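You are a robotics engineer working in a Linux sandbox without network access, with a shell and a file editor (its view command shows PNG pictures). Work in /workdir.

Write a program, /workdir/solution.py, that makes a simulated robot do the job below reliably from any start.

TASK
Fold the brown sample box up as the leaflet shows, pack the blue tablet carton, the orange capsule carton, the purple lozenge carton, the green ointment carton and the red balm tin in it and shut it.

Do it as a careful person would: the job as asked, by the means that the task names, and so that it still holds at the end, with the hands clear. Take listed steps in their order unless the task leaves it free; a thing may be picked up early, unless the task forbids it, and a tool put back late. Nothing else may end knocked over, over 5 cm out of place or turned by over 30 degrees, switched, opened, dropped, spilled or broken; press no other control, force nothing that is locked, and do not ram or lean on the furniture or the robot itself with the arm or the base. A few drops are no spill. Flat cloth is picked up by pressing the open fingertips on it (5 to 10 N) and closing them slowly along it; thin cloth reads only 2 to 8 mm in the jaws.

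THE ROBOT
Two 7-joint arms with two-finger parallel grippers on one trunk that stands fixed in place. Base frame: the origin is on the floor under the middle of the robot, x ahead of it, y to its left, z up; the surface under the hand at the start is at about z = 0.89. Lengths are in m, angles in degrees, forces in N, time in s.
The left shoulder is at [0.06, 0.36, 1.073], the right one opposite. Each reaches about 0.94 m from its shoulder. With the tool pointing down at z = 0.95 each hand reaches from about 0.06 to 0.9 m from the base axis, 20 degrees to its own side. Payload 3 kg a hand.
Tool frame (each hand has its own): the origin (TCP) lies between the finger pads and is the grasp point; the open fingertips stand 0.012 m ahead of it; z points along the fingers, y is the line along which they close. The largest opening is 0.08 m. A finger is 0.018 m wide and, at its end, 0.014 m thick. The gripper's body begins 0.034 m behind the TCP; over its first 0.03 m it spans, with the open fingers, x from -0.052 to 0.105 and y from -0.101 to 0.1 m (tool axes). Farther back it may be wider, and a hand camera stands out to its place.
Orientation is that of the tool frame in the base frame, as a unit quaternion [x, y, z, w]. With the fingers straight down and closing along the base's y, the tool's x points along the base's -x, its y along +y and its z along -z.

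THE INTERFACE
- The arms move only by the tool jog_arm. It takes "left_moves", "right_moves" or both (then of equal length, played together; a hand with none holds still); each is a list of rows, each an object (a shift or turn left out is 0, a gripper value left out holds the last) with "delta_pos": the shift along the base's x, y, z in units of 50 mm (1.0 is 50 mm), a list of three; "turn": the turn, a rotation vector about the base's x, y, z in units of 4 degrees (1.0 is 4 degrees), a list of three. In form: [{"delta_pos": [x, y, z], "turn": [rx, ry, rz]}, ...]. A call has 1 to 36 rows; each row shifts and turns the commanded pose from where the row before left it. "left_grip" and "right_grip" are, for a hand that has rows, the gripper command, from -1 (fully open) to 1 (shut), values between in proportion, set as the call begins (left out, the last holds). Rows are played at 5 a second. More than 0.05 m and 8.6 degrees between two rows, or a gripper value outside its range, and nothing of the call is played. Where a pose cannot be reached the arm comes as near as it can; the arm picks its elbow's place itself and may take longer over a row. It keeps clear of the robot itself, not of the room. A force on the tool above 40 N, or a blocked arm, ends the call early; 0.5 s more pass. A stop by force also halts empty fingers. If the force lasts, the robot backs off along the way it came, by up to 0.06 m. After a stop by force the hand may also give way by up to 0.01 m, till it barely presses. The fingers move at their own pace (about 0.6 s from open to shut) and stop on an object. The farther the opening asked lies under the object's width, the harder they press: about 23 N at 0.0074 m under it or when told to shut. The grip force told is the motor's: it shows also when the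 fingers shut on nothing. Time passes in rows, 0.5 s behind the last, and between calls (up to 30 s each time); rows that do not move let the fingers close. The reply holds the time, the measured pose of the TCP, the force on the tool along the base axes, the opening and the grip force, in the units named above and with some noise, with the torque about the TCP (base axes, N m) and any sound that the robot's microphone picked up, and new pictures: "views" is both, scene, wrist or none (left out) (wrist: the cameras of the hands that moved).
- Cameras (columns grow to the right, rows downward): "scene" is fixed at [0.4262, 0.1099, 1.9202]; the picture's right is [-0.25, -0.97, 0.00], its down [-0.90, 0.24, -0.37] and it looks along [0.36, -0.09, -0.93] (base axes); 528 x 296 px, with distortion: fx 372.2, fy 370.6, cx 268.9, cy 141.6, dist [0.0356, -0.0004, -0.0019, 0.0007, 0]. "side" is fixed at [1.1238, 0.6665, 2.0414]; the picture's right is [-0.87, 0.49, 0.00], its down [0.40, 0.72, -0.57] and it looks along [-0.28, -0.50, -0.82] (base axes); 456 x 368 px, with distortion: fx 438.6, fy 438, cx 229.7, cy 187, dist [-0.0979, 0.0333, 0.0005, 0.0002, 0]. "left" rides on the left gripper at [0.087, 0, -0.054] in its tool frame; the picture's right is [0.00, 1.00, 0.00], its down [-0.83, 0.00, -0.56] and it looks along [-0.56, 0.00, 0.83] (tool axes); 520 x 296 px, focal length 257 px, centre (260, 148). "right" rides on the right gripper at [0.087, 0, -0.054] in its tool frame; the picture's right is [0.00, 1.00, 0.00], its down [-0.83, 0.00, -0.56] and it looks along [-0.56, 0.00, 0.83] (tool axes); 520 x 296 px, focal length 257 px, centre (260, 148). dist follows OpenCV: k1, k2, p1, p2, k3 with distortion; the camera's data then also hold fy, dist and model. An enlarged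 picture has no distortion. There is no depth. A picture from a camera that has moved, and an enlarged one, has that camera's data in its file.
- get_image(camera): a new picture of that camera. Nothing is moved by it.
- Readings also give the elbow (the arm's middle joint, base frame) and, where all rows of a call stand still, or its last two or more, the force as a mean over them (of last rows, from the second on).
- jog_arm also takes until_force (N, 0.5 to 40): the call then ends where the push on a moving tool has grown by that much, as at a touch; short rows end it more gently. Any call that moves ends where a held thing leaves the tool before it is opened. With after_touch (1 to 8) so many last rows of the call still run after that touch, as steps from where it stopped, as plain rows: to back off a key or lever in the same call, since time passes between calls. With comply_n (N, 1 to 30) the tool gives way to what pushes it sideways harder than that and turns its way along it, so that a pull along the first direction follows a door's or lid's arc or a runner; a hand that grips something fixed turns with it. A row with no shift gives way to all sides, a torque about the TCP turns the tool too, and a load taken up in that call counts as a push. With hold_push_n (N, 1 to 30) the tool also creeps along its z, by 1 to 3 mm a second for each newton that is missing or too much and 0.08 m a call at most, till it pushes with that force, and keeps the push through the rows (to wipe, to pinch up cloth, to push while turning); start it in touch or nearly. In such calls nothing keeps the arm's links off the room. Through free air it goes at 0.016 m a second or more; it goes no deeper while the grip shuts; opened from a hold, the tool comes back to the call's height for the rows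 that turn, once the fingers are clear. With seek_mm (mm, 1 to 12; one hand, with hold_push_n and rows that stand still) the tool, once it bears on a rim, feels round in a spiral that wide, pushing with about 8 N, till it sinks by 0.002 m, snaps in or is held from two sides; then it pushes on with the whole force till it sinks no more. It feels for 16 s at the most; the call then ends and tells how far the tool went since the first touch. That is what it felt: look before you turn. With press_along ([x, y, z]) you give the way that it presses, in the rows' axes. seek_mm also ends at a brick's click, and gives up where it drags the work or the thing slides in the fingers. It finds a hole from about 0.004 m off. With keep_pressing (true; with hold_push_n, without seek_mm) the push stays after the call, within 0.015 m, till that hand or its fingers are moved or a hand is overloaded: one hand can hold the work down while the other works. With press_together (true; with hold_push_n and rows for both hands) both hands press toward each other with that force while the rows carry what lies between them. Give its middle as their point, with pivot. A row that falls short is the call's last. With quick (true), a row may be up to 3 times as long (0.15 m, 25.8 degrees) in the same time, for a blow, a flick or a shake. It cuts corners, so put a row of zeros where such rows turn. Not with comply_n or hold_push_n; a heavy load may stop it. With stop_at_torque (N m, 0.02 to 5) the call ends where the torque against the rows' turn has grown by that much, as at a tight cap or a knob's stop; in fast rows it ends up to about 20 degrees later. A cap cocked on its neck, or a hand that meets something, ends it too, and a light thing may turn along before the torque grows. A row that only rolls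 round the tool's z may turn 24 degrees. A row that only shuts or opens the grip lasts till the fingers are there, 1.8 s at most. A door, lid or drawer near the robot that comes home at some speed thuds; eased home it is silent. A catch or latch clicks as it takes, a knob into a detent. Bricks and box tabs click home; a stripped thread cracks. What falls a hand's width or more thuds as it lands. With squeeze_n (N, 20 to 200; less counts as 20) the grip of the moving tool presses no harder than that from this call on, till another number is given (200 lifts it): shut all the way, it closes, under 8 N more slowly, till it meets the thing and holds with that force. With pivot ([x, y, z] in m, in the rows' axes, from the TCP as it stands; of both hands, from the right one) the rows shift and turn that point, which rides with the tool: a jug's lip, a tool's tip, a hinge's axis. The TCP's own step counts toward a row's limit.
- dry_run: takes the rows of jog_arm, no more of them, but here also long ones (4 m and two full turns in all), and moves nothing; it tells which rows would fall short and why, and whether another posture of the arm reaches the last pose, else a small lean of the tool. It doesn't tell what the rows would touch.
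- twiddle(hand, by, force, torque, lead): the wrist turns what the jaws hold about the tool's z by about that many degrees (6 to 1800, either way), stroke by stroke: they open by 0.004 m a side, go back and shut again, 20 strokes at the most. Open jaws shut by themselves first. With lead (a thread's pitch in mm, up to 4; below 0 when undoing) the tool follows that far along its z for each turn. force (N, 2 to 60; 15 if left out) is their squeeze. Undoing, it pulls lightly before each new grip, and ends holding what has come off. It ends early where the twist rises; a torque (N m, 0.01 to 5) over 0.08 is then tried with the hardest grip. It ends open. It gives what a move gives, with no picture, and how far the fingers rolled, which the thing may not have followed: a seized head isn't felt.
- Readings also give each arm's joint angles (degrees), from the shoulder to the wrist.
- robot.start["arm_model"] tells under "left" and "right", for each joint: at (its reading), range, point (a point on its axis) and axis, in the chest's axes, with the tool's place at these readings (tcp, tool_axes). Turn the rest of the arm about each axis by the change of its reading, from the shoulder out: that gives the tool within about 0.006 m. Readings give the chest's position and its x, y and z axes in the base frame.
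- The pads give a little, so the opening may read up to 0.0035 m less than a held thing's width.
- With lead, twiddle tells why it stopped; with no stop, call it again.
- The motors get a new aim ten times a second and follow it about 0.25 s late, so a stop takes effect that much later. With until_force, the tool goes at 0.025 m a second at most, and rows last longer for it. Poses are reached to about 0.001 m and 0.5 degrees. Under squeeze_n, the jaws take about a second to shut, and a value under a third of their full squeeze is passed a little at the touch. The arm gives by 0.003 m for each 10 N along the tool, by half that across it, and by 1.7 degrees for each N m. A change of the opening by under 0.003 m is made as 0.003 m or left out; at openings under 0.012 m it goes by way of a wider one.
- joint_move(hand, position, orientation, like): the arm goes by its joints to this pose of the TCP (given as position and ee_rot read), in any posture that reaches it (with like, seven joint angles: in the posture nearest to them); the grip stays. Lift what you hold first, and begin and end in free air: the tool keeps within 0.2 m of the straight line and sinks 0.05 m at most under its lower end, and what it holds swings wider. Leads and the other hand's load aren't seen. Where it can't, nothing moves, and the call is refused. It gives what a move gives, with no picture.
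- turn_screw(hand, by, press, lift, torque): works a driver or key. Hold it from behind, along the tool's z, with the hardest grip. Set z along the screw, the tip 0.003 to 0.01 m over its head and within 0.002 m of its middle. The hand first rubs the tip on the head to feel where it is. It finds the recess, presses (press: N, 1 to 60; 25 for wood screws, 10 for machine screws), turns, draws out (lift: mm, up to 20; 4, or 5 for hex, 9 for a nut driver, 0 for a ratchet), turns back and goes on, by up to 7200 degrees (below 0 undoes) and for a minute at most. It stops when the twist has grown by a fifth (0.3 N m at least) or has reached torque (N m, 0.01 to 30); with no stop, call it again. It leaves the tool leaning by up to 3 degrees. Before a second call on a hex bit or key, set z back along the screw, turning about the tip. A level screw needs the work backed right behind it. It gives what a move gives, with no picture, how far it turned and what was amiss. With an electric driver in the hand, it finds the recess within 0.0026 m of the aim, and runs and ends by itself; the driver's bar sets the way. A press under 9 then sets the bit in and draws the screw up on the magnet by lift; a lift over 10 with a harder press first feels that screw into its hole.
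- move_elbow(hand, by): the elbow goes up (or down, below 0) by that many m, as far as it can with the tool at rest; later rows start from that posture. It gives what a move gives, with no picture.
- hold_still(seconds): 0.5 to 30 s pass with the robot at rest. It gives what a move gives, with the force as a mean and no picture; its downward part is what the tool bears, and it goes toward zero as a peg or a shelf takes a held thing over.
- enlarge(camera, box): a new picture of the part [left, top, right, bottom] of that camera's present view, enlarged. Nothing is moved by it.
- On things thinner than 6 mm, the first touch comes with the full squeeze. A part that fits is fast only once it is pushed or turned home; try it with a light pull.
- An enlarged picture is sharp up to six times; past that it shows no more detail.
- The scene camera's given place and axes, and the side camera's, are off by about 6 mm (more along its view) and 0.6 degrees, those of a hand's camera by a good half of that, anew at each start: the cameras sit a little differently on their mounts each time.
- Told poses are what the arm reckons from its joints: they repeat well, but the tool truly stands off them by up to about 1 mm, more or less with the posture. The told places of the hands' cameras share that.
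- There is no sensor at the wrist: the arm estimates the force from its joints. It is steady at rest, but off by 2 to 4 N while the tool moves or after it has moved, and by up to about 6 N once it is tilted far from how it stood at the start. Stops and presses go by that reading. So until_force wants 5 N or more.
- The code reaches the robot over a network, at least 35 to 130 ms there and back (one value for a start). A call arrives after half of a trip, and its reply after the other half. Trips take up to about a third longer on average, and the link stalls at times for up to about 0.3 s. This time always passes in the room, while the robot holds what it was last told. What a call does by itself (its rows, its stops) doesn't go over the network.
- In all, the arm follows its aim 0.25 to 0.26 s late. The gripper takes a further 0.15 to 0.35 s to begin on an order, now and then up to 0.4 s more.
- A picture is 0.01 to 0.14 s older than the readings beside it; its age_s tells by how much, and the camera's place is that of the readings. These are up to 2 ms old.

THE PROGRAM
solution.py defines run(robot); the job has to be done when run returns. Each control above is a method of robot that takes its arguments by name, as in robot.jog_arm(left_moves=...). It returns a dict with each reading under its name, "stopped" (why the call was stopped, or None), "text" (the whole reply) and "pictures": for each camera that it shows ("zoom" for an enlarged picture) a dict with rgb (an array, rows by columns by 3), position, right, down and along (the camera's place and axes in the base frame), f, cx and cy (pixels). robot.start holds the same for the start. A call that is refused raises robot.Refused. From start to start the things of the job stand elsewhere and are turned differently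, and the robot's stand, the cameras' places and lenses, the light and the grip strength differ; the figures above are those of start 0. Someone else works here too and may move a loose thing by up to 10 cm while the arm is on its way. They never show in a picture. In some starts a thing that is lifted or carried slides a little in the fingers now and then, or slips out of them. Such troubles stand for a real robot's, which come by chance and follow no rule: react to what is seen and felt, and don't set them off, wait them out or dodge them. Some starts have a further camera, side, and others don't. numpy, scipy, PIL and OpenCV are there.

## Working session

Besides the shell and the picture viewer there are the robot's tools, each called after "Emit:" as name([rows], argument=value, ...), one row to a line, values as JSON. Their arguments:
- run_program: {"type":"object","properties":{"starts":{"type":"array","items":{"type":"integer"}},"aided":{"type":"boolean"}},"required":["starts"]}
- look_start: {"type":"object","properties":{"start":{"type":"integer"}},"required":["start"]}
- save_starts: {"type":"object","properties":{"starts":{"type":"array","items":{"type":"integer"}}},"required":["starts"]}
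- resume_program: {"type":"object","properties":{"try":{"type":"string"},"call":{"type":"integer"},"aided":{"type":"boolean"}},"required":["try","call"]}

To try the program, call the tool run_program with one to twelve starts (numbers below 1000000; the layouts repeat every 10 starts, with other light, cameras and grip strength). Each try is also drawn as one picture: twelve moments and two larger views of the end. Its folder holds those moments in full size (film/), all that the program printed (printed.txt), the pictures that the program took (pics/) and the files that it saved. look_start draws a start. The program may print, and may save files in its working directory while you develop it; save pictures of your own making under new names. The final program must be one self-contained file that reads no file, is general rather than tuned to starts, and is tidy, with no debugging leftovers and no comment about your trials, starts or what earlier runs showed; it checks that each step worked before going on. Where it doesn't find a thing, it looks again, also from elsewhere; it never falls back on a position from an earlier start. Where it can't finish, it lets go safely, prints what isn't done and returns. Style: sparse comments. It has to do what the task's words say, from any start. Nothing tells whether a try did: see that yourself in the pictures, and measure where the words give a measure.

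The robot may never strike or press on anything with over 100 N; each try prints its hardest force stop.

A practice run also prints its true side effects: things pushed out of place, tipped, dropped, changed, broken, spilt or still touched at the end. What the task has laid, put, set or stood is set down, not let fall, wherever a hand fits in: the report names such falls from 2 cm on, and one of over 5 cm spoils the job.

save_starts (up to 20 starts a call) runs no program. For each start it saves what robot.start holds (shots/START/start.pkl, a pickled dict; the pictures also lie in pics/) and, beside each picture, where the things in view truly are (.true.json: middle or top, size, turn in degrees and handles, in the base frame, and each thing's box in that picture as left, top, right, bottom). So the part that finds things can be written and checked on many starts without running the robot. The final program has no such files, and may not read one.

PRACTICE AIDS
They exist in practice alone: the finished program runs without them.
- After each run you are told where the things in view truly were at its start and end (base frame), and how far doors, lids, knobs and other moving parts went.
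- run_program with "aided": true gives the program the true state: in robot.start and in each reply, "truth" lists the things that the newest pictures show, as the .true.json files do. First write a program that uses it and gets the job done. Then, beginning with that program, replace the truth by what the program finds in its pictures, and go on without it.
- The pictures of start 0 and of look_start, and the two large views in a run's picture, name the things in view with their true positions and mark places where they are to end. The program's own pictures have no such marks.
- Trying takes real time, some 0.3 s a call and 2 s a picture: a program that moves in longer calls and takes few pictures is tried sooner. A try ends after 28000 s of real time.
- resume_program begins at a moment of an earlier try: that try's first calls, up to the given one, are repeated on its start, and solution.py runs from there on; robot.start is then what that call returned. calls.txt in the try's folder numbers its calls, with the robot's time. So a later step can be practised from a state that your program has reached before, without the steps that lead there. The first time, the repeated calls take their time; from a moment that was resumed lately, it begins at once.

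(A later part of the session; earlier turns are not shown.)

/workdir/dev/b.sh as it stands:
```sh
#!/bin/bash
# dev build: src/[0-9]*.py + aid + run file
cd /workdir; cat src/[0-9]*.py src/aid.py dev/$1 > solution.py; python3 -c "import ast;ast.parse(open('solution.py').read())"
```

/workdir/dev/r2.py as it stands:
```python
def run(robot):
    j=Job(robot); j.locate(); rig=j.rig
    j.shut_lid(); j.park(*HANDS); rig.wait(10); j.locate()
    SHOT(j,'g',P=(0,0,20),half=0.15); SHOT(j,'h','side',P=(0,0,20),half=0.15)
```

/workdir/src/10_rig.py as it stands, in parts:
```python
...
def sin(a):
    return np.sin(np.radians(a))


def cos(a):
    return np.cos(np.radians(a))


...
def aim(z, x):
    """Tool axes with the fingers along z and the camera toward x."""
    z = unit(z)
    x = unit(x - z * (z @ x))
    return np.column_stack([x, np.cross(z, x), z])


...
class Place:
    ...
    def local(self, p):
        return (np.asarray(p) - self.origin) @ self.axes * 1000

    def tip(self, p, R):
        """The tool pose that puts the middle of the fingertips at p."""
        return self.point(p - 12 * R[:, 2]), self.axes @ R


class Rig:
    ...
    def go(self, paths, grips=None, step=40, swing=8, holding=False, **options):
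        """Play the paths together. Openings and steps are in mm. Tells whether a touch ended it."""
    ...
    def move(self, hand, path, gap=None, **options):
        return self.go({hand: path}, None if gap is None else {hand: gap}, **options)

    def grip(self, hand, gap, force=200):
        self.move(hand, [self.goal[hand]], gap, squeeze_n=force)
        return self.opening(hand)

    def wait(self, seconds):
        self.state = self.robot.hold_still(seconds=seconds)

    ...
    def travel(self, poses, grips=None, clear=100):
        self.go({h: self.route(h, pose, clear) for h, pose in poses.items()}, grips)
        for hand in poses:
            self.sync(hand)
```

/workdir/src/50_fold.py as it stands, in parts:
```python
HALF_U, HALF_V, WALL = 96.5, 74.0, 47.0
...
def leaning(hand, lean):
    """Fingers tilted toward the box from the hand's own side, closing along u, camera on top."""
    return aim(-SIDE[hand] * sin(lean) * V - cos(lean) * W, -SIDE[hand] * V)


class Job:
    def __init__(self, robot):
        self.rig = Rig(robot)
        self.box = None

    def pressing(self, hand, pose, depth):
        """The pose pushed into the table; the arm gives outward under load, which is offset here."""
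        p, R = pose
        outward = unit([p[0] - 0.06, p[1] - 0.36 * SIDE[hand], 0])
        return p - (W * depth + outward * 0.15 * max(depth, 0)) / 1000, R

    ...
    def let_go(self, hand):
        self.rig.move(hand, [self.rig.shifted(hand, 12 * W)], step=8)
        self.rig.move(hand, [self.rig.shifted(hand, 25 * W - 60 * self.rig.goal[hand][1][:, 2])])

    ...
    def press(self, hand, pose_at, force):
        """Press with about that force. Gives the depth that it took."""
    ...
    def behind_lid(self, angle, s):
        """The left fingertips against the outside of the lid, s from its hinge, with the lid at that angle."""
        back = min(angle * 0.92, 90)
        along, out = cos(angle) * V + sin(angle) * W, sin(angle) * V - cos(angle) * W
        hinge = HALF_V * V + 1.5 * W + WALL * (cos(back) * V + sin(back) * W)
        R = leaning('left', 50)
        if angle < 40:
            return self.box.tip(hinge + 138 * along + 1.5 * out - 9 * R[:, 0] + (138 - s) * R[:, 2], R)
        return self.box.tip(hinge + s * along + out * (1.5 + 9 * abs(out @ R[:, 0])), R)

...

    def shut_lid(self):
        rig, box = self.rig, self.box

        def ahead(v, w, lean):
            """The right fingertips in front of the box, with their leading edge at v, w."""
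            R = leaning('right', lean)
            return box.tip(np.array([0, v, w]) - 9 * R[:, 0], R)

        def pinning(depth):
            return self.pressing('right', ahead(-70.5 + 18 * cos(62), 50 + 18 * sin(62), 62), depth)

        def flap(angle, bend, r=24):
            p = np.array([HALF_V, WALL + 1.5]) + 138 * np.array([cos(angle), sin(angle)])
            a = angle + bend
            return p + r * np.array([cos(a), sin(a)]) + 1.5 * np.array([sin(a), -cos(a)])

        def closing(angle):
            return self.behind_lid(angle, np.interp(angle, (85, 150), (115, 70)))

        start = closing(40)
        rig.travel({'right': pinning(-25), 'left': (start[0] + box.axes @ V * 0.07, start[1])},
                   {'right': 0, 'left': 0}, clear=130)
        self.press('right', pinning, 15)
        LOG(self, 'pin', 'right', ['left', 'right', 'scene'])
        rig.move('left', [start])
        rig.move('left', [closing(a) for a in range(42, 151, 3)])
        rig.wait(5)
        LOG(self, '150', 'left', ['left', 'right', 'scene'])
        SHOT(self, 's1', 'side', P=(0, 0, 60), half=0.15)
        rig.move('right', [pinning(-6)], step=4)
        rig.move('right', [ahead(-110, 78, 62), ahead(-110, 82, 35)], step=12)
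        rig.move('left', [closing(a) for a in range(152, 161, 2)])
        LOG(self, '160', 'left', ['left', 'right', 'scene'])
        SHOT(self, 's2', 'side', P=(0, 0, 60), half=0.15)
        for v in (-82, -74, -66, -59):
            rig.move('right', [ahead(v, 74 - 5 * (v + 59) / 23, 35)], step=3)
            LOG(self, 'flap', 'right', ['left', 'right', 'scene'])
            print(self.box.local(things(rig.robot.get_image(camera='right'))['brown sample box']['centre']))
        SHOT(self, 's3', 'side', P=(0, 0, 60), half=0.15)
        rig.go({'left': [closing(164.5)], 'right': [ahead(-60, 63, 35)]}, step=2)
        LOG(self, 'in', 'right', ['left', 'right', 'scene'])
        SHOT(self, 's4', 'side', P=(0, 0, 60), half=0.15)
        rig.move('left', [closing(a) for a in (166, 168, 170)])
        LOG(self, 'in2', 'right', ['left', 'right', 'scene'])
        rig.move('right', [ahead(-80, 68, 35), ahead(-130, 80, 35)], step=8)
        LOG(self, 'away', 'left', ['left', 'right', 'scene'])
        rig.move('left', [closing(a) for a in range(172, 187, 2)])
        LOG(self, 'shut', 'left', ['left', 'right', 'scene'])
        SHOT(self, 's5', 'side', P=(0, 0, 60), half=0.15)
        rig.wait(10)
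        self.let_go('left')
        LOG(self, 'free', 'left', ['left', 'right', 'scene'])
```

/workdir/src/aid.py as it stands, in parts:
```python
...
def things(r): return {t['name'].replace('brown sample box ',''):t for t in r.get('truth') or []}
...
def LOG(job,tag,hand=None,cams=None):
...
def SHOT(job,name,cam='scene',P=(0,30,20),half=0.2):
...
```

Emit:
resume_program(try="029_start4", call=336, aided=true)

```text
start 4: the program ran to its end; ended at 604 s after 86 calls; force stops 0; side effects: none; picture: runs/031_start4/film.png
truly, at the start (base frame, m): brown sample box middle [0.714, -0.027, 0.891], turned 11.0 degrees; blue tablet carton middle [0.614, -0.345, 0.903], turned -86.0 degrees; brown sample box inside top [0.714, -0.025, 0.893], turned 11.0 degrees; orange capsule carton middle [0.689, -0.34, 0.903], turned -86.0 degrees; purple lozenge carton middle [0.937, 0.291, 0.903], turned -156.0 degrees; green ointment carton middle [0.971, 0.213, 0.904], turned -156.0 degrees; red balm tin middle [0.764, -0.335, 0.903], turned -86.0 degrees; brown sample box left lid wing middle [0.57, 0.143, 0.891], turned to 0.0 degrees (shut 90.0, open 0.0); steel sample tray middle [0.689, -0.34, 0.896], turned -86.0 degrees; brown sample box left back ear middle [0.578, 0.047, 0.891], turned to 0.0 degrees (shut 90.0, open 0.0); brown sample box left front ear middle [0.614, -0.147, 0.891], turned to -0.0 degrees (shut 90.0, open 0.0); brown sample box lid middle [0.679, 0.16, 0.891], turned to -0.0 degrees (shut 90.0, open 0.0); brown sample box lid flap middle [0.662, 0.247, 0.891], turned to 0.0 degrees (shut 90.0, open 0.0); brown sample box inner wall middle [0.742, -0.175, 0.891], turned to -0.0 degrees (shut 90.0, open 0.0); brown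 sample box wall top middle [0.737, -0.149, 0.891], turned to -0.0 degrees (shut 90.0, open 0.0); brown sample box back wall middle [0.696, 0.07, 0.891], turned to -0.0 degrees (shut 90.0, open 0.0)
truly, at the end (base frame, m): brown sample box middle [0.622, -0.079, 0.891], turned 0.0 degrees; blue tablet carton middle [0.614, -0.345, 0.903], turned -86.0 degrees; brown sample box inside top [0.622, -0.077, 0.893], turned 0.0 degrees; orange capsule carton middle [0.689, -0.34, 0.903], turned -86.0 degrees; purple lozenge carton middle [0.937, 0.291, 0.903], turned -156.0 degrees; green ointment carton middle [0.971, 0.213, 0.904], turned -156.0 degrees; red balm tin middle [0.764, -0.335, 0.903], turned -86.0 degrees; brown sample box wall top middle [0.622, -0.15, 0.939], turned to 80.4 degrees (shut 90.0, open 0.0); steel sample tray middle [0.689, -0.34, 0.896], turned -86.0 degrees; brown sample box front wall middle [0.622, -0.153, 0.915], turned to 89.5 degrees (shut 90.0, open 0.0); brown sample box inner wall middle [0.622, -0.146, 0.917], turned to 98.6 degrees (shut 90.0, open 0.0); brown sample box right front ear middle [0.69, -0.15, 0.916], turned to 89.6 degrees (shut 90.0, open 0.0); brown sample box lid flap middle [0.622, -0.021, 1.077], turned to 26.4 degrees (shut 90.0, open 0.0); brown sample box left side middle [0.525, -0.079, 0.915], turned to 89.0 degrees (shut 90.0, open 0.0); brown sample box left lid wing middle [0.531, -0.01, 0.994], turned to 94.1 degrees (shut 90.0, open 0.0); brown sample box lid middle [0.622, 0.008, 0.995], turned to 52.4 degrees (shut 90.0, open 0.0)
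truly, parts that move: brown sample box left lid wing turns from 90 (shut) to 0 (open) degrees: 0 at the start, 0 to 94.2 on the way, 94.1 at the end; brown sample box left back ear turns from 90 (shut) to 0 (open) degrees: 0 at the start, 0 to 90 on the way, 90 at the end; brown sample box left front ear turns from 90 (shut) to 0 (open) degrees: -0 at the start, -0 to 89.6 on the way, 89.6 at the end; brown sample box lid turns from 90 (shut) to 0 (open) degrees: -0 at the start, -0 to 87.6 on the way, 52.4 at the end; brown sample box lid flap turns from 90 (shut) to 0 (open) degrees: 0 at the start, 0 to 86.7 on the way, 26.4 at the end; brown sample box inner wall turns from 90 (shut) to 0 (open) degrees: -0 at the start, -0 to 99 on the way, 98.6 at the end; brown sample box wall top turns from 90 (shut) to 0 (open) degrees: -0 at the start, -0 to 80.4 on the way, 80.4 at the end; brown sample box back wall turns from 90 (shut) to 0 (open) degrees: -0 at the start, -0 to 90.5 on the way, 63.8 at the end
Fw=94.7 
  150 t=552 | L [ 0 16 88] e[0 0 1] F[0 0 3] o0.0 g33 | R [  1 -68  58] e[ 2 -1  9] F[ 3 -7 21] o0.0 g34 | FBe=90.0 front=90.6 top=80.1 inner=98.9 back=90.5 lid=59.2 flap=52.9 Nw=94.2 Fw=94.6 
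  160 t=558 | L [ 1 10 78] e[1 0 0] F[0 0 4] o0.0 g33 | R [   0 -117   76] e[ 0  0 -1] F[ 0 -2  1] o0.0 g34 | Fs=88.8 FFe=89.6 FBe=89.9 front=89.5 top=80.3 inner=98.7 back=90.5 lid=68.8 flap=52.9 Nw=94.2 Fw=94.6 
  flap t=561 | R [ -1 -89  73] e[-1  0  0] F[ 1 -3  2] o0.0 g33 | L [ 1 11 78] e[1 0 0] F[1 0 3] o0.0 g33 | FFe=89.6 FBe=89.8 front=89.5 top=80.3 inner=98.7 back=90.3 lid=68.9 flap=61.2 Nw=94.2 Fw=94.6 
[ 0.4015 -1.7474  1.    ]
  flap t=562 | R [  0 -81  72] e[0 0 0] F[ 1 -5  2] o0.0 g34 | L [ 1 11 79] e[1 1 1] F[1 2 3] o0.0 g33 | FFe=89.6 FBe=89.6 front=89.5 top=80.3 inner=98.7 back=89.7 lid=69.1 flap=74.9 Nw=94.2 Fw=94.6 
[ 0.4015 -1.7474  1.    ]
  flap t=564 | R [ -1 -73  70] e[-1  0 -1] F[ 0 -6  1] o0.0 g34 | L [ 1 11 79] e[1 1 1] F[1 3 4] o0.0 g33 | FFe=89.6 FBe=89.5 front=89.5 top=80.3 inner=98.7 back=88.9 lid=70.4 flap=86.7 Nw=94.2 Fw=94.6 
[0.3898 0.2526 1.    ]
  flap t=566 | R [  0 -67  68] e[ 0 -1 -1] F[ 1 -6  1] o0.0 g34 | L [ 1 11 79] e[1 1 1] F[0 2 4] o0.0 g34 | FFe=89.6 FBe=89.4 front=89.5 top=80.3 inner=98.7 back=87.5 lid=73.5 flap=85.2 Nw=94.2 Fw=94.6 
[0.3663 4.2525 1.    ]
  in t=568 | R [  0 -69  62] e[ 0 -1  4] F[ 0 -7 11] o0.0 g34 | L [ 0 10 76] e[0 1 2] F[1 6 6] o0.0 g33 | Fs=88.8 FFe=89.6 FBe=89.3 front=89.5 top=80.3 inner=98.7 back=86.6 lid=77.5 flap=79.7 Nw=94.2 Fw=94.6 
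  in2 t=570 | R [  0 -69  62] e[ 0 -2  4] F[ 1 -7 10] o0.0 g34 | L [ 1  9 75] e[1 3 8] F[-2 10 19] o0.0 g33 | Fs=88.8 FFe=89.6 FBe=89.3 front=89.4 top=80.3 inner=98.7 back=87.2 lid=76.9 flap=80.1 Nw=94.2 Fw=94.6 
  away t=573 | L [ 1  6 68] e[1 0 0] F[ 1 -1  2] o0.0 g33 | R [   0 -137   74] e[0 0 0] F[ 1 -1  2] o0.0 g33 | Ns=88.8 Fs=88.8 FBe=89.6 front=89.5 top=80.3 inner=98.7 back=89.8 lid=81.0 flap=53.8 Nw=94.2 Fw=94.6 
  shut t=575 | L [ 2  3 59] e[ 2 -1  9] F[ 1  0 22] o0.0 g34 | R [  -1 -137   75] e[-1  1  0] F[ 1 -1  2] o0.0 g34 | Ns=89.0 Fs=89.0 FBe=89.9 front=89.5 top=80.3 inner=98.7 back=90.4 lid=87.6 flap=12.2 Nw=94.2 Fw=94.6 
  free t=588 | L [  0  49 125] e[ 0 -1  0] F[ 1 -2  0] o0.0 g34 | R [   0 -137   74] e[ 0  1 -1] F[ 1 -2  1] o0.0 g34 | Ns=89.0 FFe=89.6 FBe=87.4 front=89.5 top=80.4 inner=98.6 back=63.8 lid=58.9 flap=26.4 Fw=94.6 
BOX [ 0.6222 -0.079 ] -0.1 tilt 0 Ns=89.0 FFe=89.6 front=89.5 top=80.4 inner=98.6 lid=52.4 flap=26.4 Nw=94.1
```

```bash
cd /workdir && python3 - <<'E'
s=open('src/50_fold.py').read()
i=s.index('    def shut_lid')
s=s[:i]+'''    def shut_lid(self):
        """The left hand cups the lid and backs the box while the right one tucks the flap in."""
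        rig, box = self.rig, self.box

        def ahead(v, w, lean=45):
            """The right fingertips in front of the box, with their leading edge at v, w."""
            R = leaning('right', lean)
            return box.tip(np.array([0, v, w]) - 9 * R[:, 0], R)

        def pinning(depth):
            return self.pressing('right', ahead(-70.5 + 18 * cos(62), 50 + 18 * sin(62), 62), depth)

        def cupping(angle, off=0):
            tilt = np.interp(angle, (60, 155, 165, 180), (55, 30, 30, 20))
            forward = sin(tilt) * W - cos(tilt) * V
            hinge, along, out = lid_axes(angle)
            p = hinge + np.interp(angle, (70, 145), (115, 62)) * along
            p = p + out * (1.5 + off + 7 * abs(out @ forward)) - 37 * forward
            heel = (p - 30 * forward) @ V - HALF_V - 1.5
            p = p - along * heel / (along @ V) * np.interp(angle, (145, 158), (0, 1))
            return box.tip(p, aim(-sin(tilt) * V - cos(tilt) * W, -U))

        rig.travel({'right': pinning(-25), 'left': cupping(45, 50)}, {'right': 0, 'left': 60}, clear=130)
        self.press('right', pinning, 15)
        LOG(self, 'pin', 'right', ['left', 'right', 'scene'])
        rig.move('left', [cupping(a) for a in range(45, 151, 3)])
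        rig.wait(5)
        LOG(self, '150', 'left', ['left', 'right', 'scene'])
        SHOT(self, 's1', 'side', P=(0, 0, 60), half=0.15)
        rig.move('right', [pinning(-6)], step=4)
        rig.move('right', [ahead(-110, 78, 62), ahead(-110, 79)], step=12)
        rig.move('left', [cupping(a) for a in range(152, 161, 2)])
        LOG(self, '160', 'left', ['left', 'right', 'scene'])
        SHOT(self, 's2', 'side', P=(0, 0, 60), half=0.15)
        for v in (-82, -74, -66, -56):
            rig.move('right', [ahead(v, 79)], step=3)
            LOG(self, 'flap', 'right', ['left', 'right', 'scene'])
            print(self.box.local(things(rig.robot.get_image(camera='right'))['brown sample box']['centre']))
        SHOT(self, 's3', 'side', P=(0, 0, 60), half=0.15)
        rig.go({'left': [cupping(a) for a in range(161, 167)], 'right': [ahead(-56 - k * 0.6, 79 - k * 2.4) for k in range(1, 7)]})
        LOG(self, 'in', 'right', ['left', 'right', 'scene'])
        SHOT(self, 's4', 'side', P=(0, 0, 60), half=0.15)
        rig.move('left', [cupping(a) for a in (168, 170)])
        LOG(self, 'in2', 'right', ['left', 'right', 'scene'])
        rig.move('right', [ahead(-80, 68), ahead(-130, 80)], step=8)
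        LOG(self, 'away', 'left', ['left', 'right', 'scene'])
        rig.move('left', [cupping(a) for a in range(172, 181, 2)] + [cupping(180, -8)], step=3)
        LOG(self, 'shut', 'left', ['left', 'right', 'scene'])
        SHOT(self, 's5', 'side', P=(0, 0, 60), half=0.15)
        rig.wait(10)
        rig.grip('left', 70)
        self.let_go('left')
        LOG(self, 'free', 'left', ['left', 'right', 'scene'])
'''
s=s.replace('''        back = min(angle * 0.92, 90)
        along, out = cos(angle) * V + sin(angle) * W, sin(angle) * V - cos(angle) * W
        hinge = HALF_V * V + 1.5 * W + WALL * (cos(back) * V + sin(back) * W)
        R = leaning('left', 50)''','''        hinge, along, out = lid_axes(angle)
        R = leaning('left', 50)''')
s=s.replace('''class Job:''','''def lid_axes(angle):
    """The lid's hinge, its direction and its outward normal when it has been pushed up by that angle."""
    back = min(angle * 0.92, 90)
    hinge = HALF_V * V + 1.5 * W + WALL * (cos(back) * V + sin(back) * W)
    return hinge, cos(angle) * V + sin(angle) * W, sin(angle) * V - cos(angle) * W


class Job:''')
s=s.replace("            p = p - along * heel / (along @ V) * np.interp(angle, (145, 158), (0, 1))\n","            if angle > 145:\n                p = p - along * heel / (along @ V) * np.interp(angle, (145, 158), (0, 1))\n")
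open('src/50_fold.py','w').write(s)
E
dev/b.sh r2.py
```

```text
(no output)
```

Emit:
resume_program(try="029_start4", call=336, aided=true)

```text
start 4: the program crashed; ended at 535 s after 5 calls; force stops 1, the hardest at 40 N; side effects: none; picture: runs/032_start4/film.png
truly, at the start (base frame, m): brown sample box middle [0.714, -0.027, 0.891], turned 11.0 degrees; blue tablet carton middle [0.614, -0.345, 0.903], turned -86.0 degrees; brown sample box inside top [0.714, -0.025, 0.893], turned 11.0 degrees; orange capsule carton middle [0.689, -0.34, 0.903], turned -86.0 degrees; purple lozenge carton middle [0.937, 0.291, 0.903], turned -156.0 degrees; green ointment carton middle [0.971, 0.213, 0.904], turned -156.0 degrees; red balm tin middle [0.764, -0.335, 0.903], turned -86.0 degrees; brown sample box left lid wing middle [0.57, 0.143, 0.891], turned to 0.0 degrees (shut 90.0, open 0.0); steel sample tray middle [0.689, -0.34, 0.896], turned -86.0 degrees; brown sample box left back ear middle [0.578, 0.047, 0.891], turned to 0.0 degrees (shut 90.0, open 0.0); brown sample box left front ear middle [0.614, -0.147, 0.891], turned to -0.0 degrees (shut 90.0, open 0.0); brown sample box lid middle [0.679, 0.16, 0.891], turned to -0.0 degrees (shut 90.0, open 0.0); brown sample box lid flap middle [0.662, 0.247, 0.891], turned to 0.0 degrees (shut 90.0, open 0.0); brown sample box inner wall middle [0.742, -0.175, 0.891], turned to -0.0 degrees (shut 90.0, open 0.0); brown sample box wall top middle [0.737, -0.149, 0.891], turned to -0.0 degrees (shut 90.0, open 0.0); brown sample box back wall middle [0.696, 0.07, 0.891], turned to -0.0 degrees (shut 90.0, open 0.0)
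truly, at the end (base frame, m): brown sample box middle [0.621, -0.082, 0.891], turned 0.0 degrees; blue tablet carton middle [0.614, -0.345, 0.903], turned -86.0 degrees; brown sample box inside top [0.621, -0.08, 0.893], turned 0.0 degrees; orange capsule carton middle [0.689, -0.34, 0.903], turned -86.0 degrees; purple lozenge carton middle [0.937, 0.291, 0.903], turned -156.0 degrees; green ointment carton middle [0.971, 0.213, 0.904], turned -156.0 degrees; red balm tin middle [0.764, -0.335, 0.903], turned -86.0 degrees; brown sample box wall top middle [0.62, -0.153, 0.939], turned to 80.0 degrees (shut 90.0, open 0.0); brown sample box inner wall middle [0.62, -0.149, 0.917], turned to 99.0 degrees (shut 90.0, open 0.0); brown sample box front wall middle [0.62, -0.156, 0.915], turned to 89.5 degrees (shut 90.0, open 0.0); brown sample box lid middle [0.622, 0.076, 0.972], turned to 6.5 degrees (shut 90.0, open 0.0); brown sample box lid flap middle [0.622, 0.12, 1.041], turned to 53.0 degrees (shut 90.0, open 0.0); brown sample box left side middle [0.524, -0.081, 0.915], turned to 88.8 degrees (shut 90.0, open 0.0); brown sample box right side middle [0.718, -0.083, 0.915], turned to 88.8 degrees (shut 90.0, open 0.0); brown sample box right lid wing middle [0.712, 0.064, 0.986], turned to 94.7 degrees (shut 90.0, open 0.0); brown sample box left lid wing middle [0.531, 0.065, 0.986], turned to 94.2 degrees (shut 90.0, open 0.0)
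truly, parts that move: brown sample box left lid wing turns from 90 (shut) to 0 (open) degrees: 0 at the start, 0 to 94.2 on the way, 94.2 at the end; brown sample box left back ear turns from 90 (shut) to 0 (open) degrees: 0 at the start, 0 to 0 on the way, 0 at the end; brown sample box left front ear turns from 90 (shut) to 0 (open) degrees: -0 at the start, -0 to -0 on the way, -0 at the end; brown sample box lid turns from 90 (shut) to 0 (open) degrees: -0 at the start, -0 to 6.5 on the way, 6.5 at the end; brown sample box lid flap turns from 90 (shut) to 0 (open) degrees: 0 at the start, 0 to 53 on the way, 53 at the end; brown sample box inner wall turns from 90 (shut) to 0 (open) degrees: -0 at the start, -0 to 99 on the way, 99 at the end; brown sample box wall top turns from 90 (shut) to 0 (open) degrees: -0 at the start, -0 to 80 on the way, 80 at the end; brown sample box back wall turns from 90 (shut) to 0 (open) degrees: -0 at the start, -0 to -0 on the way, -0 at the end
BOX [ 0.6206 -0.0823] -0.3 tilt 0 Ns=88.8 Fs=88.8 front=89.5 top=80.0 inner=99.0 lid=6.5 flap=53.0 Nw=94.2
   ! jog_arm stops so far: 1, the hardest at 40 N
   ! jog_arm stopped in row 19 (left hand): the force on the tool passed its limit at 40 N (the readings are from after the stop); the commanded pose is now the measured one
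Traceback (most recent call last):
  File "solution.py", line 565, in run
    j.shut_lid(); j.park(*HANDS); rig.wait(10); j.locate()
    ~~~~~~~~~~^^
  File "solution.py", line 474, in shut_lid
    rig.travel({'right': pinning(-25), 'left': cupping(45, 50)}, {'right': 0, 'left': 60}, clear=130)
    ~~~~~~~~~~^^^^^^^^^^^^^^^^^^^^^^^^^^^^^^^^^^^^^^^^^^^^^^^^^^^^^^^^^^^^^^^^^^^^^^^^^^^^^^^^^^^^^^^
  File "solution.py", line 173, in travel
    self.go({h: self.route(h, pose, clear) for h, pose in poses.items()}, grips)
    ~~~~~~~^^^^^^^^^^^^^^^^^^^^^^^^^^^^^^^^^^^^^^^^^^^^^^^^^^^^^^^^^^^^^^^^^^^^^
  File "solution.py", line 126, in go
    raise Trouble(stopped)
<run_path>.Trouble: stopped in row 19 (left hand): the force on the tool passed its limit at 40 N (the readings are from after the stop); the commanded pose is now the measured one
```

```bash
cd /workdir && python3 - <<'E'
s=open('src/50_fold.py').read()
s=s.replace("'left': cupping(45, 50)}","'left': cupping(52, back=45)}").replace("def cupping(angle, off=0):","def cupping(angle, off=0, back=0):").replace("return box.tip(p, aim(-sin(tilt)","return box.tip(p + back * V, aim(-sin(tilt)").replace("[cupping(a) for a in range(45, 151, 3)])","[cupping(a) for a in range(51, 151, 3)], step=12)").replace("(55, 30, 30, 20)","(52, 30, 30, 20)")
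open('src/50_fold.py','w').write(s)
E
dev/b.sh r2.py
```

```text
(no output)
```

Emit:
resume_program(try="029_start4", call=336, aided=true)

```text
start 4: the program ran to its end; ended at 608 s after 86 calls; force stops 0; side effects: none; picture: runs/033_start4/film.png
truly, at the start (base frame, m): brown sample box middle [0.714, -0.027, 0.891], turned 11.0 degrees; blue tablet carton middle [0.614, -0.345, 0.903], turned -86.0 degrees; brown sample box inside top [0.714, -0.025, 0.893], turned 11.0 degrees; orange capsule carton middle [0.689, -0.34, 0.903], turned -86.0 degrees; purple lozenge carton middle [0.937, 0.291, 0.903], turned -156.0 degrees; green ointment carton middle [0.971, 0.213, 0.904], turned -156.0 degrees; red balm tin middle [0.764, -0.335, 0.903], turned -86.0 degrees; brown sample box left lid wing middle [0.57, 0.143, 0.891], turned to 0.0 degrees (shut 90.0, open 0.0); steel sample tray middle [0.689, -0.34, 0.896], turned -86.0 degrees; brown sample box left back ear middle [0.578, 0.047, 0.891], turned to 0.0 degrees (shut 90.0, open 0.0); brown sample box left front ear middle [0.614, -0.147, 0.891], turned to -0.0 degrees (shut 90.0, open 0.0); brown sample box lid middle [0.679, 0.16, 0.891], turned to -0.0 degrees (shut 90.0, open 0.0); brown sample box lid flap middle [0.662, 0.247, 0.891], turned to 0.0 degrees (shut 90.0, open 0.0); brown sample box inner wall middle [0.742, -0.175, 0.891], turned to -0.0 degrees (shut 90.0, open 0.0); brown sample box wall top middle [0.737, -0.149, 0.891], turned to -0.0 degrees (shut 90.0, open 0.0); brown sample box back wall middle [0.696, 0.07, 0.891], turned to -0.0 degrees (shut 90.0, open 0.0)
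truly, at the end (base frame, m): brown sample box middle [0.622, -0.101, 0.891], turned 0.0 degrees; blue tablet carton middle [0.614, -0.345, 0.903], turned -86.0 degrees; orange capsule carton middle [0.689, -0.34, 0.903], turned -86.0 degrees; purple lozenge carton middle [0.937, 0.291, 0.903], turned -156.0 degrees; green ointment carton middle [0.971, 0.213, 0.904], turned -156.0 degrees; red balm tin middle [0.764, -0.335, 0.903], turned -86.0 degrees; brown sample box wall top middle [0.623, -0.172, 0.939], turned to 80.3 degrees (shut 90.0, open 0.0); brown sample box front wall middle [0.623, -0.175, 0.915], turned to 89.5 degrees (shut 90.0, open 0.0); brown sample box inner wall middle [0.623, -0.168, 0.917], turned to 98.7 degrees (shut 90.0, open 0.0); steel sample tray middle [0.689, -0.34, 0.896], turned -86.0 degrees; brown sample box lid flap middle [0.622, -0.045, 1.074], turned to 37.9 degrees (shut 90.0, open 0.0); brown sample box right front ear middle [0.69, -0.172, 0.916], turned to 89.6 degrees (shut 90.0, open 0.0); brown sample box left side middle [0.526, -0.101, 0.915], turned to 89.0 degrees (shut 90.0, open 0.0); brown sample box left lid wing middle [0.532, -0.032, 0.994], turned to 94.1 degrees (shut 90.0, open 0.0); brown sample box lid middle [0.622, -0.014, 0.996], turned to 52.0 degrees (shut 90.0, open 0.0); brown sample box right side middle [0.719, -0.101, 0.915], turned to 89.0 degrees (shut 90.0, open 0.0)
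truly, parts that move: brown sample box left lid wing turns from 90 (shut) to 0 (open) degrees: 0 at the start, 0 to 94.2 on the way, 94.1 at the end; brown sample box left back ear turns from 90 (shut) to 0 (open) degrees: 0 at the start, 0 to 90.1 on the way, 90.1 at the end; brown sample box left front ear turns from 90 (shut) to 0 (open) degrees: -0 at the start, -0 to 89.6 on the way, 89.6 at the end; brown sample box lid turns from 90 (shut) to 0 (open) degrees: -0 at the start, -0 to 86.8 on the way, 52 at the end; brown sample box lid flap turns from 90 (shut) to 0 (open) degrees: 0 at the start, 0 to 93.2 on the way, 37.9 at the end; brown sample box inner wall turns from 90 (shut) to 0 (open) degrees: -0 at the start, -0 to 99 on the way, 98.7 at the end; brown sample box wall top turns from 90 (shut) to 0 (open) degrees: -0 at the start, -0 to 80.3 on the way, 80.3 at the end; brown sample box back wall turns from 90 (shut) to 0 (open) degrees: -0 at the start, -0 to 90.6 on the way, 62.1 at the end
4] e[1 1 2] F[1 2 2] o59.5 g0 | R [  1 -68  58] e[ 2 -2  9] F[ 1 -6 21] o0.0 g34 | NBe=90.1 FBe=90.1 front=90.6 top=80.2 inner=98.8 back=90.5 lid=58.0 flap=53.0 Fw=94.6 
  160 t=558 | L [ 1 49 54] e[1 0 0] F[-1 -1  3] o59.6 g1 | R [   0 -117   73] e[0 0 1] F[ 1 -2  1] o0.0 g34 | Ns=88.9 Fs=88.8 FFe=89.6 FBe=90.0 front=89.5 top=80.3 inner=98.7 back=90.5 lid=67.8 flap=53.0 Fw=94.6 
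  flap t=561 | R [  0 -89  72] e[0 0 0] F[ 2 -4  0] o0.0 g33 | L [ 1 50 56] e[1 0 3] F[-2  2  4] o59.6 g0 | Fs=88.8 FFe=89.6 FBe=90.0 front=89.5 top=80.3 inner=98.7 back=90.5 lid=65.3 flap=56.2 Nw=94.2 Fw=94.6 
[ 0.4074 -2.7473  1.    ]
  flap t=563 | R [  0 -82  72] e[ 0 -2  0] F[ 3 -6  0] o0.0 g33 | L [ 1 51 58] e[1 1 4] F[-3  4  7] o59.6 g1 | FFe=89.6 FBe=90.0 front=89.5 top=80.3 inner=98.7 back=90.5 lid=63.1 flap=64.8 Nw=94.2 Fw=94.6 
[ 0.4074 -2.7473  1.    ]
  flap t=564 | R [  1 -75  72] e[ 1 -2  0] F[ 2 -7 -1] o0.0 g34 | L [ 2 51 60] e[2 2 6] F[-5  7 11] o59.5 g0 | Fs=88.8 FFe=89.6 FBe=90.0 front=89.5 top=80.3 inner=98.7 back=90.5 lid=60.7 flap=77.4 Nw=94.2 Fw=94.6 
[ 1.4074 -2.7415  1.    ]
  flap t=566 | R [  0 -65  71] e[ 0 -3 -1] F[ 3 -8 -3] o0.0 g33 | L [ 2 52 61] e[2 2 8] F[-5 11 13] o59.5 g0 | Fs=88.8 FFe=89.6 FBe=90.1 front=89.5 top=80.3 inner=98.7 back=90.5 lid=58.5 flap=92.8 Fw=94.6 
[ 1.4074 -2.7415  1.    ]
  in t=569 | R [  0 -68  57] e[ 0 -2 -1] F[ 4 -7 -3] o0.0 g34 | L [ 2 50 56] e[2 1 8] F[-2  3 16] o60.1 g3 | Ns=88.8 Fs=88.8 FFe=89.6 FBe=89.6 front=89.5 top=80.3 inner=98.7 back=89.8 lid=65.1 flap=92.9 Fw=94.6 
  in2 t=570 | R [  0 -69  57] e[ 0 -3 -1] F[ 3 -9 -4] o0.0 g33 | L [ 2 50 57] e[ 2  2 12] F[-6  8 21] o59.9 g2 | Ns=88.8 Fs=88.8 FFe=89.6 FBe=90.1 front=89.5 top=80.3 inner=98.7 back=90.5 lid=64.6 flap=92.9 Fw=94.6 
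  away t=573 | L [ 1 48 46] e[1 0 1] F[0 0 2] o59.6 g0 | R [   0 -135   74] e[0 1 0] F[ 1 -1  2] o0.0 g34 | Ns=88.8 Fs=88.8 FFe=89.6 FBe=89.7 front=89.5 top=80.3 inner=98.7 back=90.1 lid=78.4 flap=43.3 Fw=94.6 
  shut t=576 | L [ 2 47 42] e[ 2  0 10] F[-5  4 19] o59.9 g1 | R [  -1 -135   74] e[-1  1  0] F[ 1 -1  2] o0.0 g33 | Ns=88.9 Fs=88.9 FFe=89.6 FBe=90.1 front=89.5 top=80.3 inner=98.7 back=90.6 lid=86.2 flap=28.7 Fw=94.6 
  free t=592 | L [  1  67 125] e[ 1 -1  0] F[0 0 0] o69.6 g0 | R [   0 -135   74] e[0 1 0] F[ 2 -1  2] o0.0 g34 | FFe=89.6 FBe=87.3 front=89.5 top=80.3 inner=98.7 back=62.1 lid=58.3 flap=37.9 Fw=94.6 
BOX [ 0.6225 -0.101 ] 0.1 tilt 0 Ns=89.0 Fs=89.0 FFe=89.6 front=89.5 top=80.3 inner=98.7 lid=52.0 flap=37.9 Nw=94.1
```

```bash
cd /workdir && python3 - <<'E'
s=open('src/50_fold.py').read()
s=s.replace("(52, 30, 30, 20)","(52, 27, 27, 17)").replace("(115, 62)","(115, 70)").replace("- 37 * forward","- 43 * forward").replace("(p - 30 * forward)","(p - 36 * forward)").replace("'left': 60}, clear=130","'left': 72}, clear=130").replace("rig.grip('left', 70)","rig.grip('left', 80)")
s=s.replace("ahead(-110, 78, 62), ahead(-110, 79)]","ahead(-110, 78, 62), ahead(-110, 85)]").replace("range(152, 161, 2)])\n        LOG(self, '160'","range(152, 163, 2)])\n        LOG(self, '160'")
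s=s.replace("for v in (-82, -74, -66, -56):\n            rig.move('right', [ahead(v, 79)], step=3)","for v in (-76, -70, -62, -53):\n            rig.move('right', [ahead(v, 85)], step=3)")
s=s.replace("rig.go({'left': [cupping(a) for a in range(161, 167)], 'right': [ahead(-56 - k * 0.6, 79 - k * 2.4) for k in range(1, 7)]})","rig.go({'left': [cupping(162 + k) for k in range(1, 10)], 'right': [ahead(-53 - k * 0.6, 85 - k * 2.3) for k in range(1, 10)]})")
s=s.replace("[cupping(a) for a in (168, 170)]","[cupping(a) for a in (173, 175)]").replace("range(172, 181, 2)","(177, 180)")
open('src/50_fold.py','w').write(s)
E
dev/b.sh r2.py
```

```text
(no output)
```

Emit:
resume_program(try="029_start4", call=336, aided=true)

```text
start 4: the program ran to its end; ended at 608 s after 86 calls; force stops 0; side effects: none; picture: runs/034_start4/film.png
truly, at the start (base frame, m): brown sample box middle [0.714, -0.027, 0.891], turned 11.0 degrees; blue tablet carton middle [0.614, -0.345, 0.903], turned -86.0 degrees; brown sample box inside top [0.714, -0.025, 0.893], turned 11.0 degrees; orange capsule carton middle [0.689, -0.34, 0.903], turned -86.0 degrees; purple lozenge carton middle [0.937, 0.291, 0.903], turned -156.0 degrees; green ointment carton middle [0.971, 0.213, 0.904], turned -156.0 degrees; red balm tin middle [0.764, -0.335, 0.903], turned -86.0 degrees; brown sample box left lid wing middle [0.57, 0.143, 0.891], turned to 0.0 degrees (shut 90.0, open 0.0); steel sample tray middle [0.689, -0.34, 0.896], turned -86.0 degrees; brown sample box left back ear middle [0.578, 0.047, 0.891], turned to 0.0 degrees (shut 90.0, open 0.0); brown sample box left front ear middle [0.614, -0.147, 0.891], turned to -0.0 degrees (shut 90.0, open 0.0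); brown sample box lid middle [0.679, 0.16, 0.891], turned to -0.0 degrees (shut 90.0, open 0.0); brown sample box lid flap middle [0.662, 0.247, 0.891], turned to 0.0 degrees (shut 90.0, open 0.0); brown sample box inner wall middle [0.742, -0.175, 0.891], turned to -0.0 degrees (shut 90.0, open 0.0); brown sample box wall top middle [0.737, -0.149, 0.891], turned to -0.0 degrees (shut 90.0, open 0.0); brown sample box back wall middle [0.696, 0.07, 0.891], turned to -0.0 degrees (shut 90.0, open 0.0)
truly, at the end (base frame, m): brown sample box middle [0.622, -0.096, 0.891], turned 0.0 degrees; blue tablet carton middle [0.614, -0.345, 0.903], turned -86.0 degrees; orange capsule carton middle [0.689, -0.34, 0.903], turned -86.0 degrees; purple lozenge carton middle [0.937, 0.291, 0.903], turned -156.0 degrees; green ointment carton middle [0.971, 0.213, 0.904], turned -156.0 degrees; red balm tin middle [0.764, -0.335, 0.903], turned -86.0 degrees; brown sample box wall top middle [0.622, -0.167, 0.939], turned to 80.3 degrees (shut 90.0, open 0.0); brown sample box front wall middle [0.622, -0.17, 0.915], turned to 89.5 degrees (shut 90.0, open 0.0); brown sample box inner wall middle [0.622, -0.163, 0.917], turned to 98.7 degrees (shut 90.0, open 0.0); steel sample tray middle [0.689, -0.34, 0.896], turned -86.0 degrees; brown sample box right front ear middle [0.69, -0.167, 0.916], turned to 89.6 degrees (shut 90.0, open 0.0); brown sample box lid flap middle [0.622, -0.04, 1.076], turned to 28.2 degrees (shut 90.0, open 0.0); brown sample box left side middle [0.525, -0.095, 0.915], turned to 89.0 degrees (shut 90.0, open 0.0); brown sample box left lid wing middle [0.531, -0.027, 0.994], turned to 93.3 degrees (shut 90.0, open 0.0); brown sample box lid middle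 [0.622, -0.01, 0.995], turned to 52.6 degrees (shut 90.0, open 0.0); brown sample box right side middle [0.719, -0.096, 0.915], turned to 89.0 degrees (shut 90.0, open 0.0)
truly, parts that move: brown sample box left lid wing turns from 90 (shut) to 0 (open) degrees: 0 at the start, 0 to 94.2 on the way, 93.3 at the end; brown sample box left back ear turns from 90 (shut) to 0 (open) degrees: 0 at the start, 0 to 90.1 on the way, 90 at the end; brown sample box left front ear turns from 90 (shut) to 0 (open) degrees: -0 at the start, -0 to 89.6 on the way, 89.6 at the end; brown sample box lid turns from 90 (shut) to 0 (open) degrees: -0 at the start, -0 to 87.4 on the way, 52.6 at the end; brown sample box lid flap turns from 90 (shut) to 0 (open) degrees: 0 at the start, 0 to 88.7 on the way, 28.2 at the end; brown sample box inner wall turns from 90 (shut) to 0 (open) degrees: -0 at the start, -0 to 99 on the way, 98.7 at the end; brown sample box wall top turns from 90 (shut) to 0 (open) degrees: -0 at the start, -0 to 80.3 on the way, 80.3 at the end; brown sample box back wall turns from 90 (shut) to 0 (open) degrees: -0 at the start, -0 to 90.6 on the way, 69 at the end
49 68] e[0 1 2] F[-2  1  1] o71.5 g0 | R [  1 -68  58] e[ 2 -1  9] F[ 2 -6 19] o0.0 g34 | NBe=90.0 FBe=90.1 front=90.6 top=80.1 inner=98.9 back=90.5 lid=58.6 flap=53.0 Fw=94.6 
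  160 t=559 | L [ 1 43 55] e[1 0 1] F[-1 -1  2] o71.7 g0 | R [   0 -116   79] e[0 0 0] F[ 1 -2  1] o0.0 g34 | Ns=88.8 Fs=88.8 FFe=89.6 FBe=90.0 front=89.5 top=80.3 inner=98.7 back=90.5 lid=69.9 flap=53.0 Fw=94.6 
  flap t=562 | R [  0 -83  79] e[ 0 -1  0] F[ 1 -2  1] o0.0 g34 | L [ 1 44 55] e[1 0 1] F[-1 -1  2] o71.5 g0 | Fs=88.8 FFe=89.6 FBe=89.9 front=89.5 top=80.3 inner=98.7 back=90.4 lid=69.8 flap=59.3 Nw=94.2 Fw=94.6 
[ 0.4074 -2.7473  1.    ]
  flap t=564 | R [ -1 -77  78] e[-1 -1 -1] F[ 1 -3  2] o0.0 g33 | L [ 1 44 55] e[1 0 1] F[-1  1  2] o71.5 g0 | FFe=89.6 FBe=89.5 front=89.5 top=80.3 inner=98.7 back=89.2 lid=71.2 flap=64.5 Nw=94.2 Fw=94.6 
[ 0.4074 -2.7473  1.    ]
  flap t=565 | R [ -1 -71  79] e[-1 -2  0] F[ 1 -6  2] o0.0 g34 | L [ 1 45 56] e[1 1 2] F[-1  4  3] o71.5 g0 | FFe=89.6 FBe=89.2 front=89.5 top=80.3 inner=98.7 back=85.3 lid=75.4 flap=67.3 Nw=94.2 Fw=94.6 
[ 0.4015 -1.7474  1.    ]
  flap t=567 | R [  0 -63  81] e[ 0 -4  2] F[  1 -10   4] o0.0 g33 | L [ 2 46 56] e[2 2 2] F[0 4 3] o72.0 g1 | FFe=89.6 FBe=89.2 front=89.5 top=80.3 inner=98.7 back=85.3 lid=76.1 flap=86.2 Nw=93.9 Fw=94.4 
[ 1.3956 -0.7415  2.    ]
  in t=570 | R [  1 -69  67] e[ 1 -5  9] F[ 1 -9 18] o0.0 g34 | L [ 2 46 52] e[2 3 5] F[-2  9 10] o71.4 g0 | FFe=89.6 FBe=89.2 front=89.4 top=80.3 inner=98.7 back=85.9 lid=80.0 flap=72.4 Nw=93.3 Fw=93.8 
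  in2 t=572 | R [  1 -69  67] e[ 1 -5  9] F[ 2 -9 17] o0.0 g33 | L [ 2 46 53] e[2 4 9] F[-3 12 15] o71.0 g0 | Fs=88.8 FFe=89.6 FBe=89.2 front=89.3 top=80.3 inner=98.7 back=85.9 lid=80.0 flap=71.8 Nw=93.3 Fw=93.8 
  away t=574 | L [ 1 42 44] e[1 1 1] F[0 1 3] o71.5 g0 | R [   0 -136   73] e[0 0 0] F[ 1 -2  2] o0.0 g34 | Ns=88.8 Fs=88.8 FFe=89.6 FBe=90.0 front=89.5 top=80.3 inner=98.7 back=90.5 lid=83.6 flap=50.2 Nw=93.3 Fw=93.8 
  shut t=576 | L [ 2 41 42] e[ 2  0 10] F[-3  4 16] o71.7 g1 | R [  -1 -136   74] e[-1  0  0] F[ 1 -2  2] o0.0 g33 | Ns=88.9 Fs=88.9 FFe=89.6 FBe=90.1 front=89.5 top=80.3 inner=98.7 back=90.6 lid=86.7 flap=22.8 Fw=93.8 
  free t=593 | L [  0  58 126] e[ 0 -1  0] F[0 0 0] o79.7 g0 | R [   0 -136   73] e[0 0 0] F[ 2 -2  1] o0.0 g33 | FFe=89.6 FBe=87.9 front=89.5 top=80.3 inner=98.7 back=69.0 lid=58.6 flap=28.2 Fw=93.8 
BOX [ 0.6223 -0.0958] -0.3 tilt 0 Ns=89.0 Fs=89.0 FFe=89.6 front=89.5 top=80.3 inner=98.7 lid=52.6 flap=28.2 Nw=93.3
```

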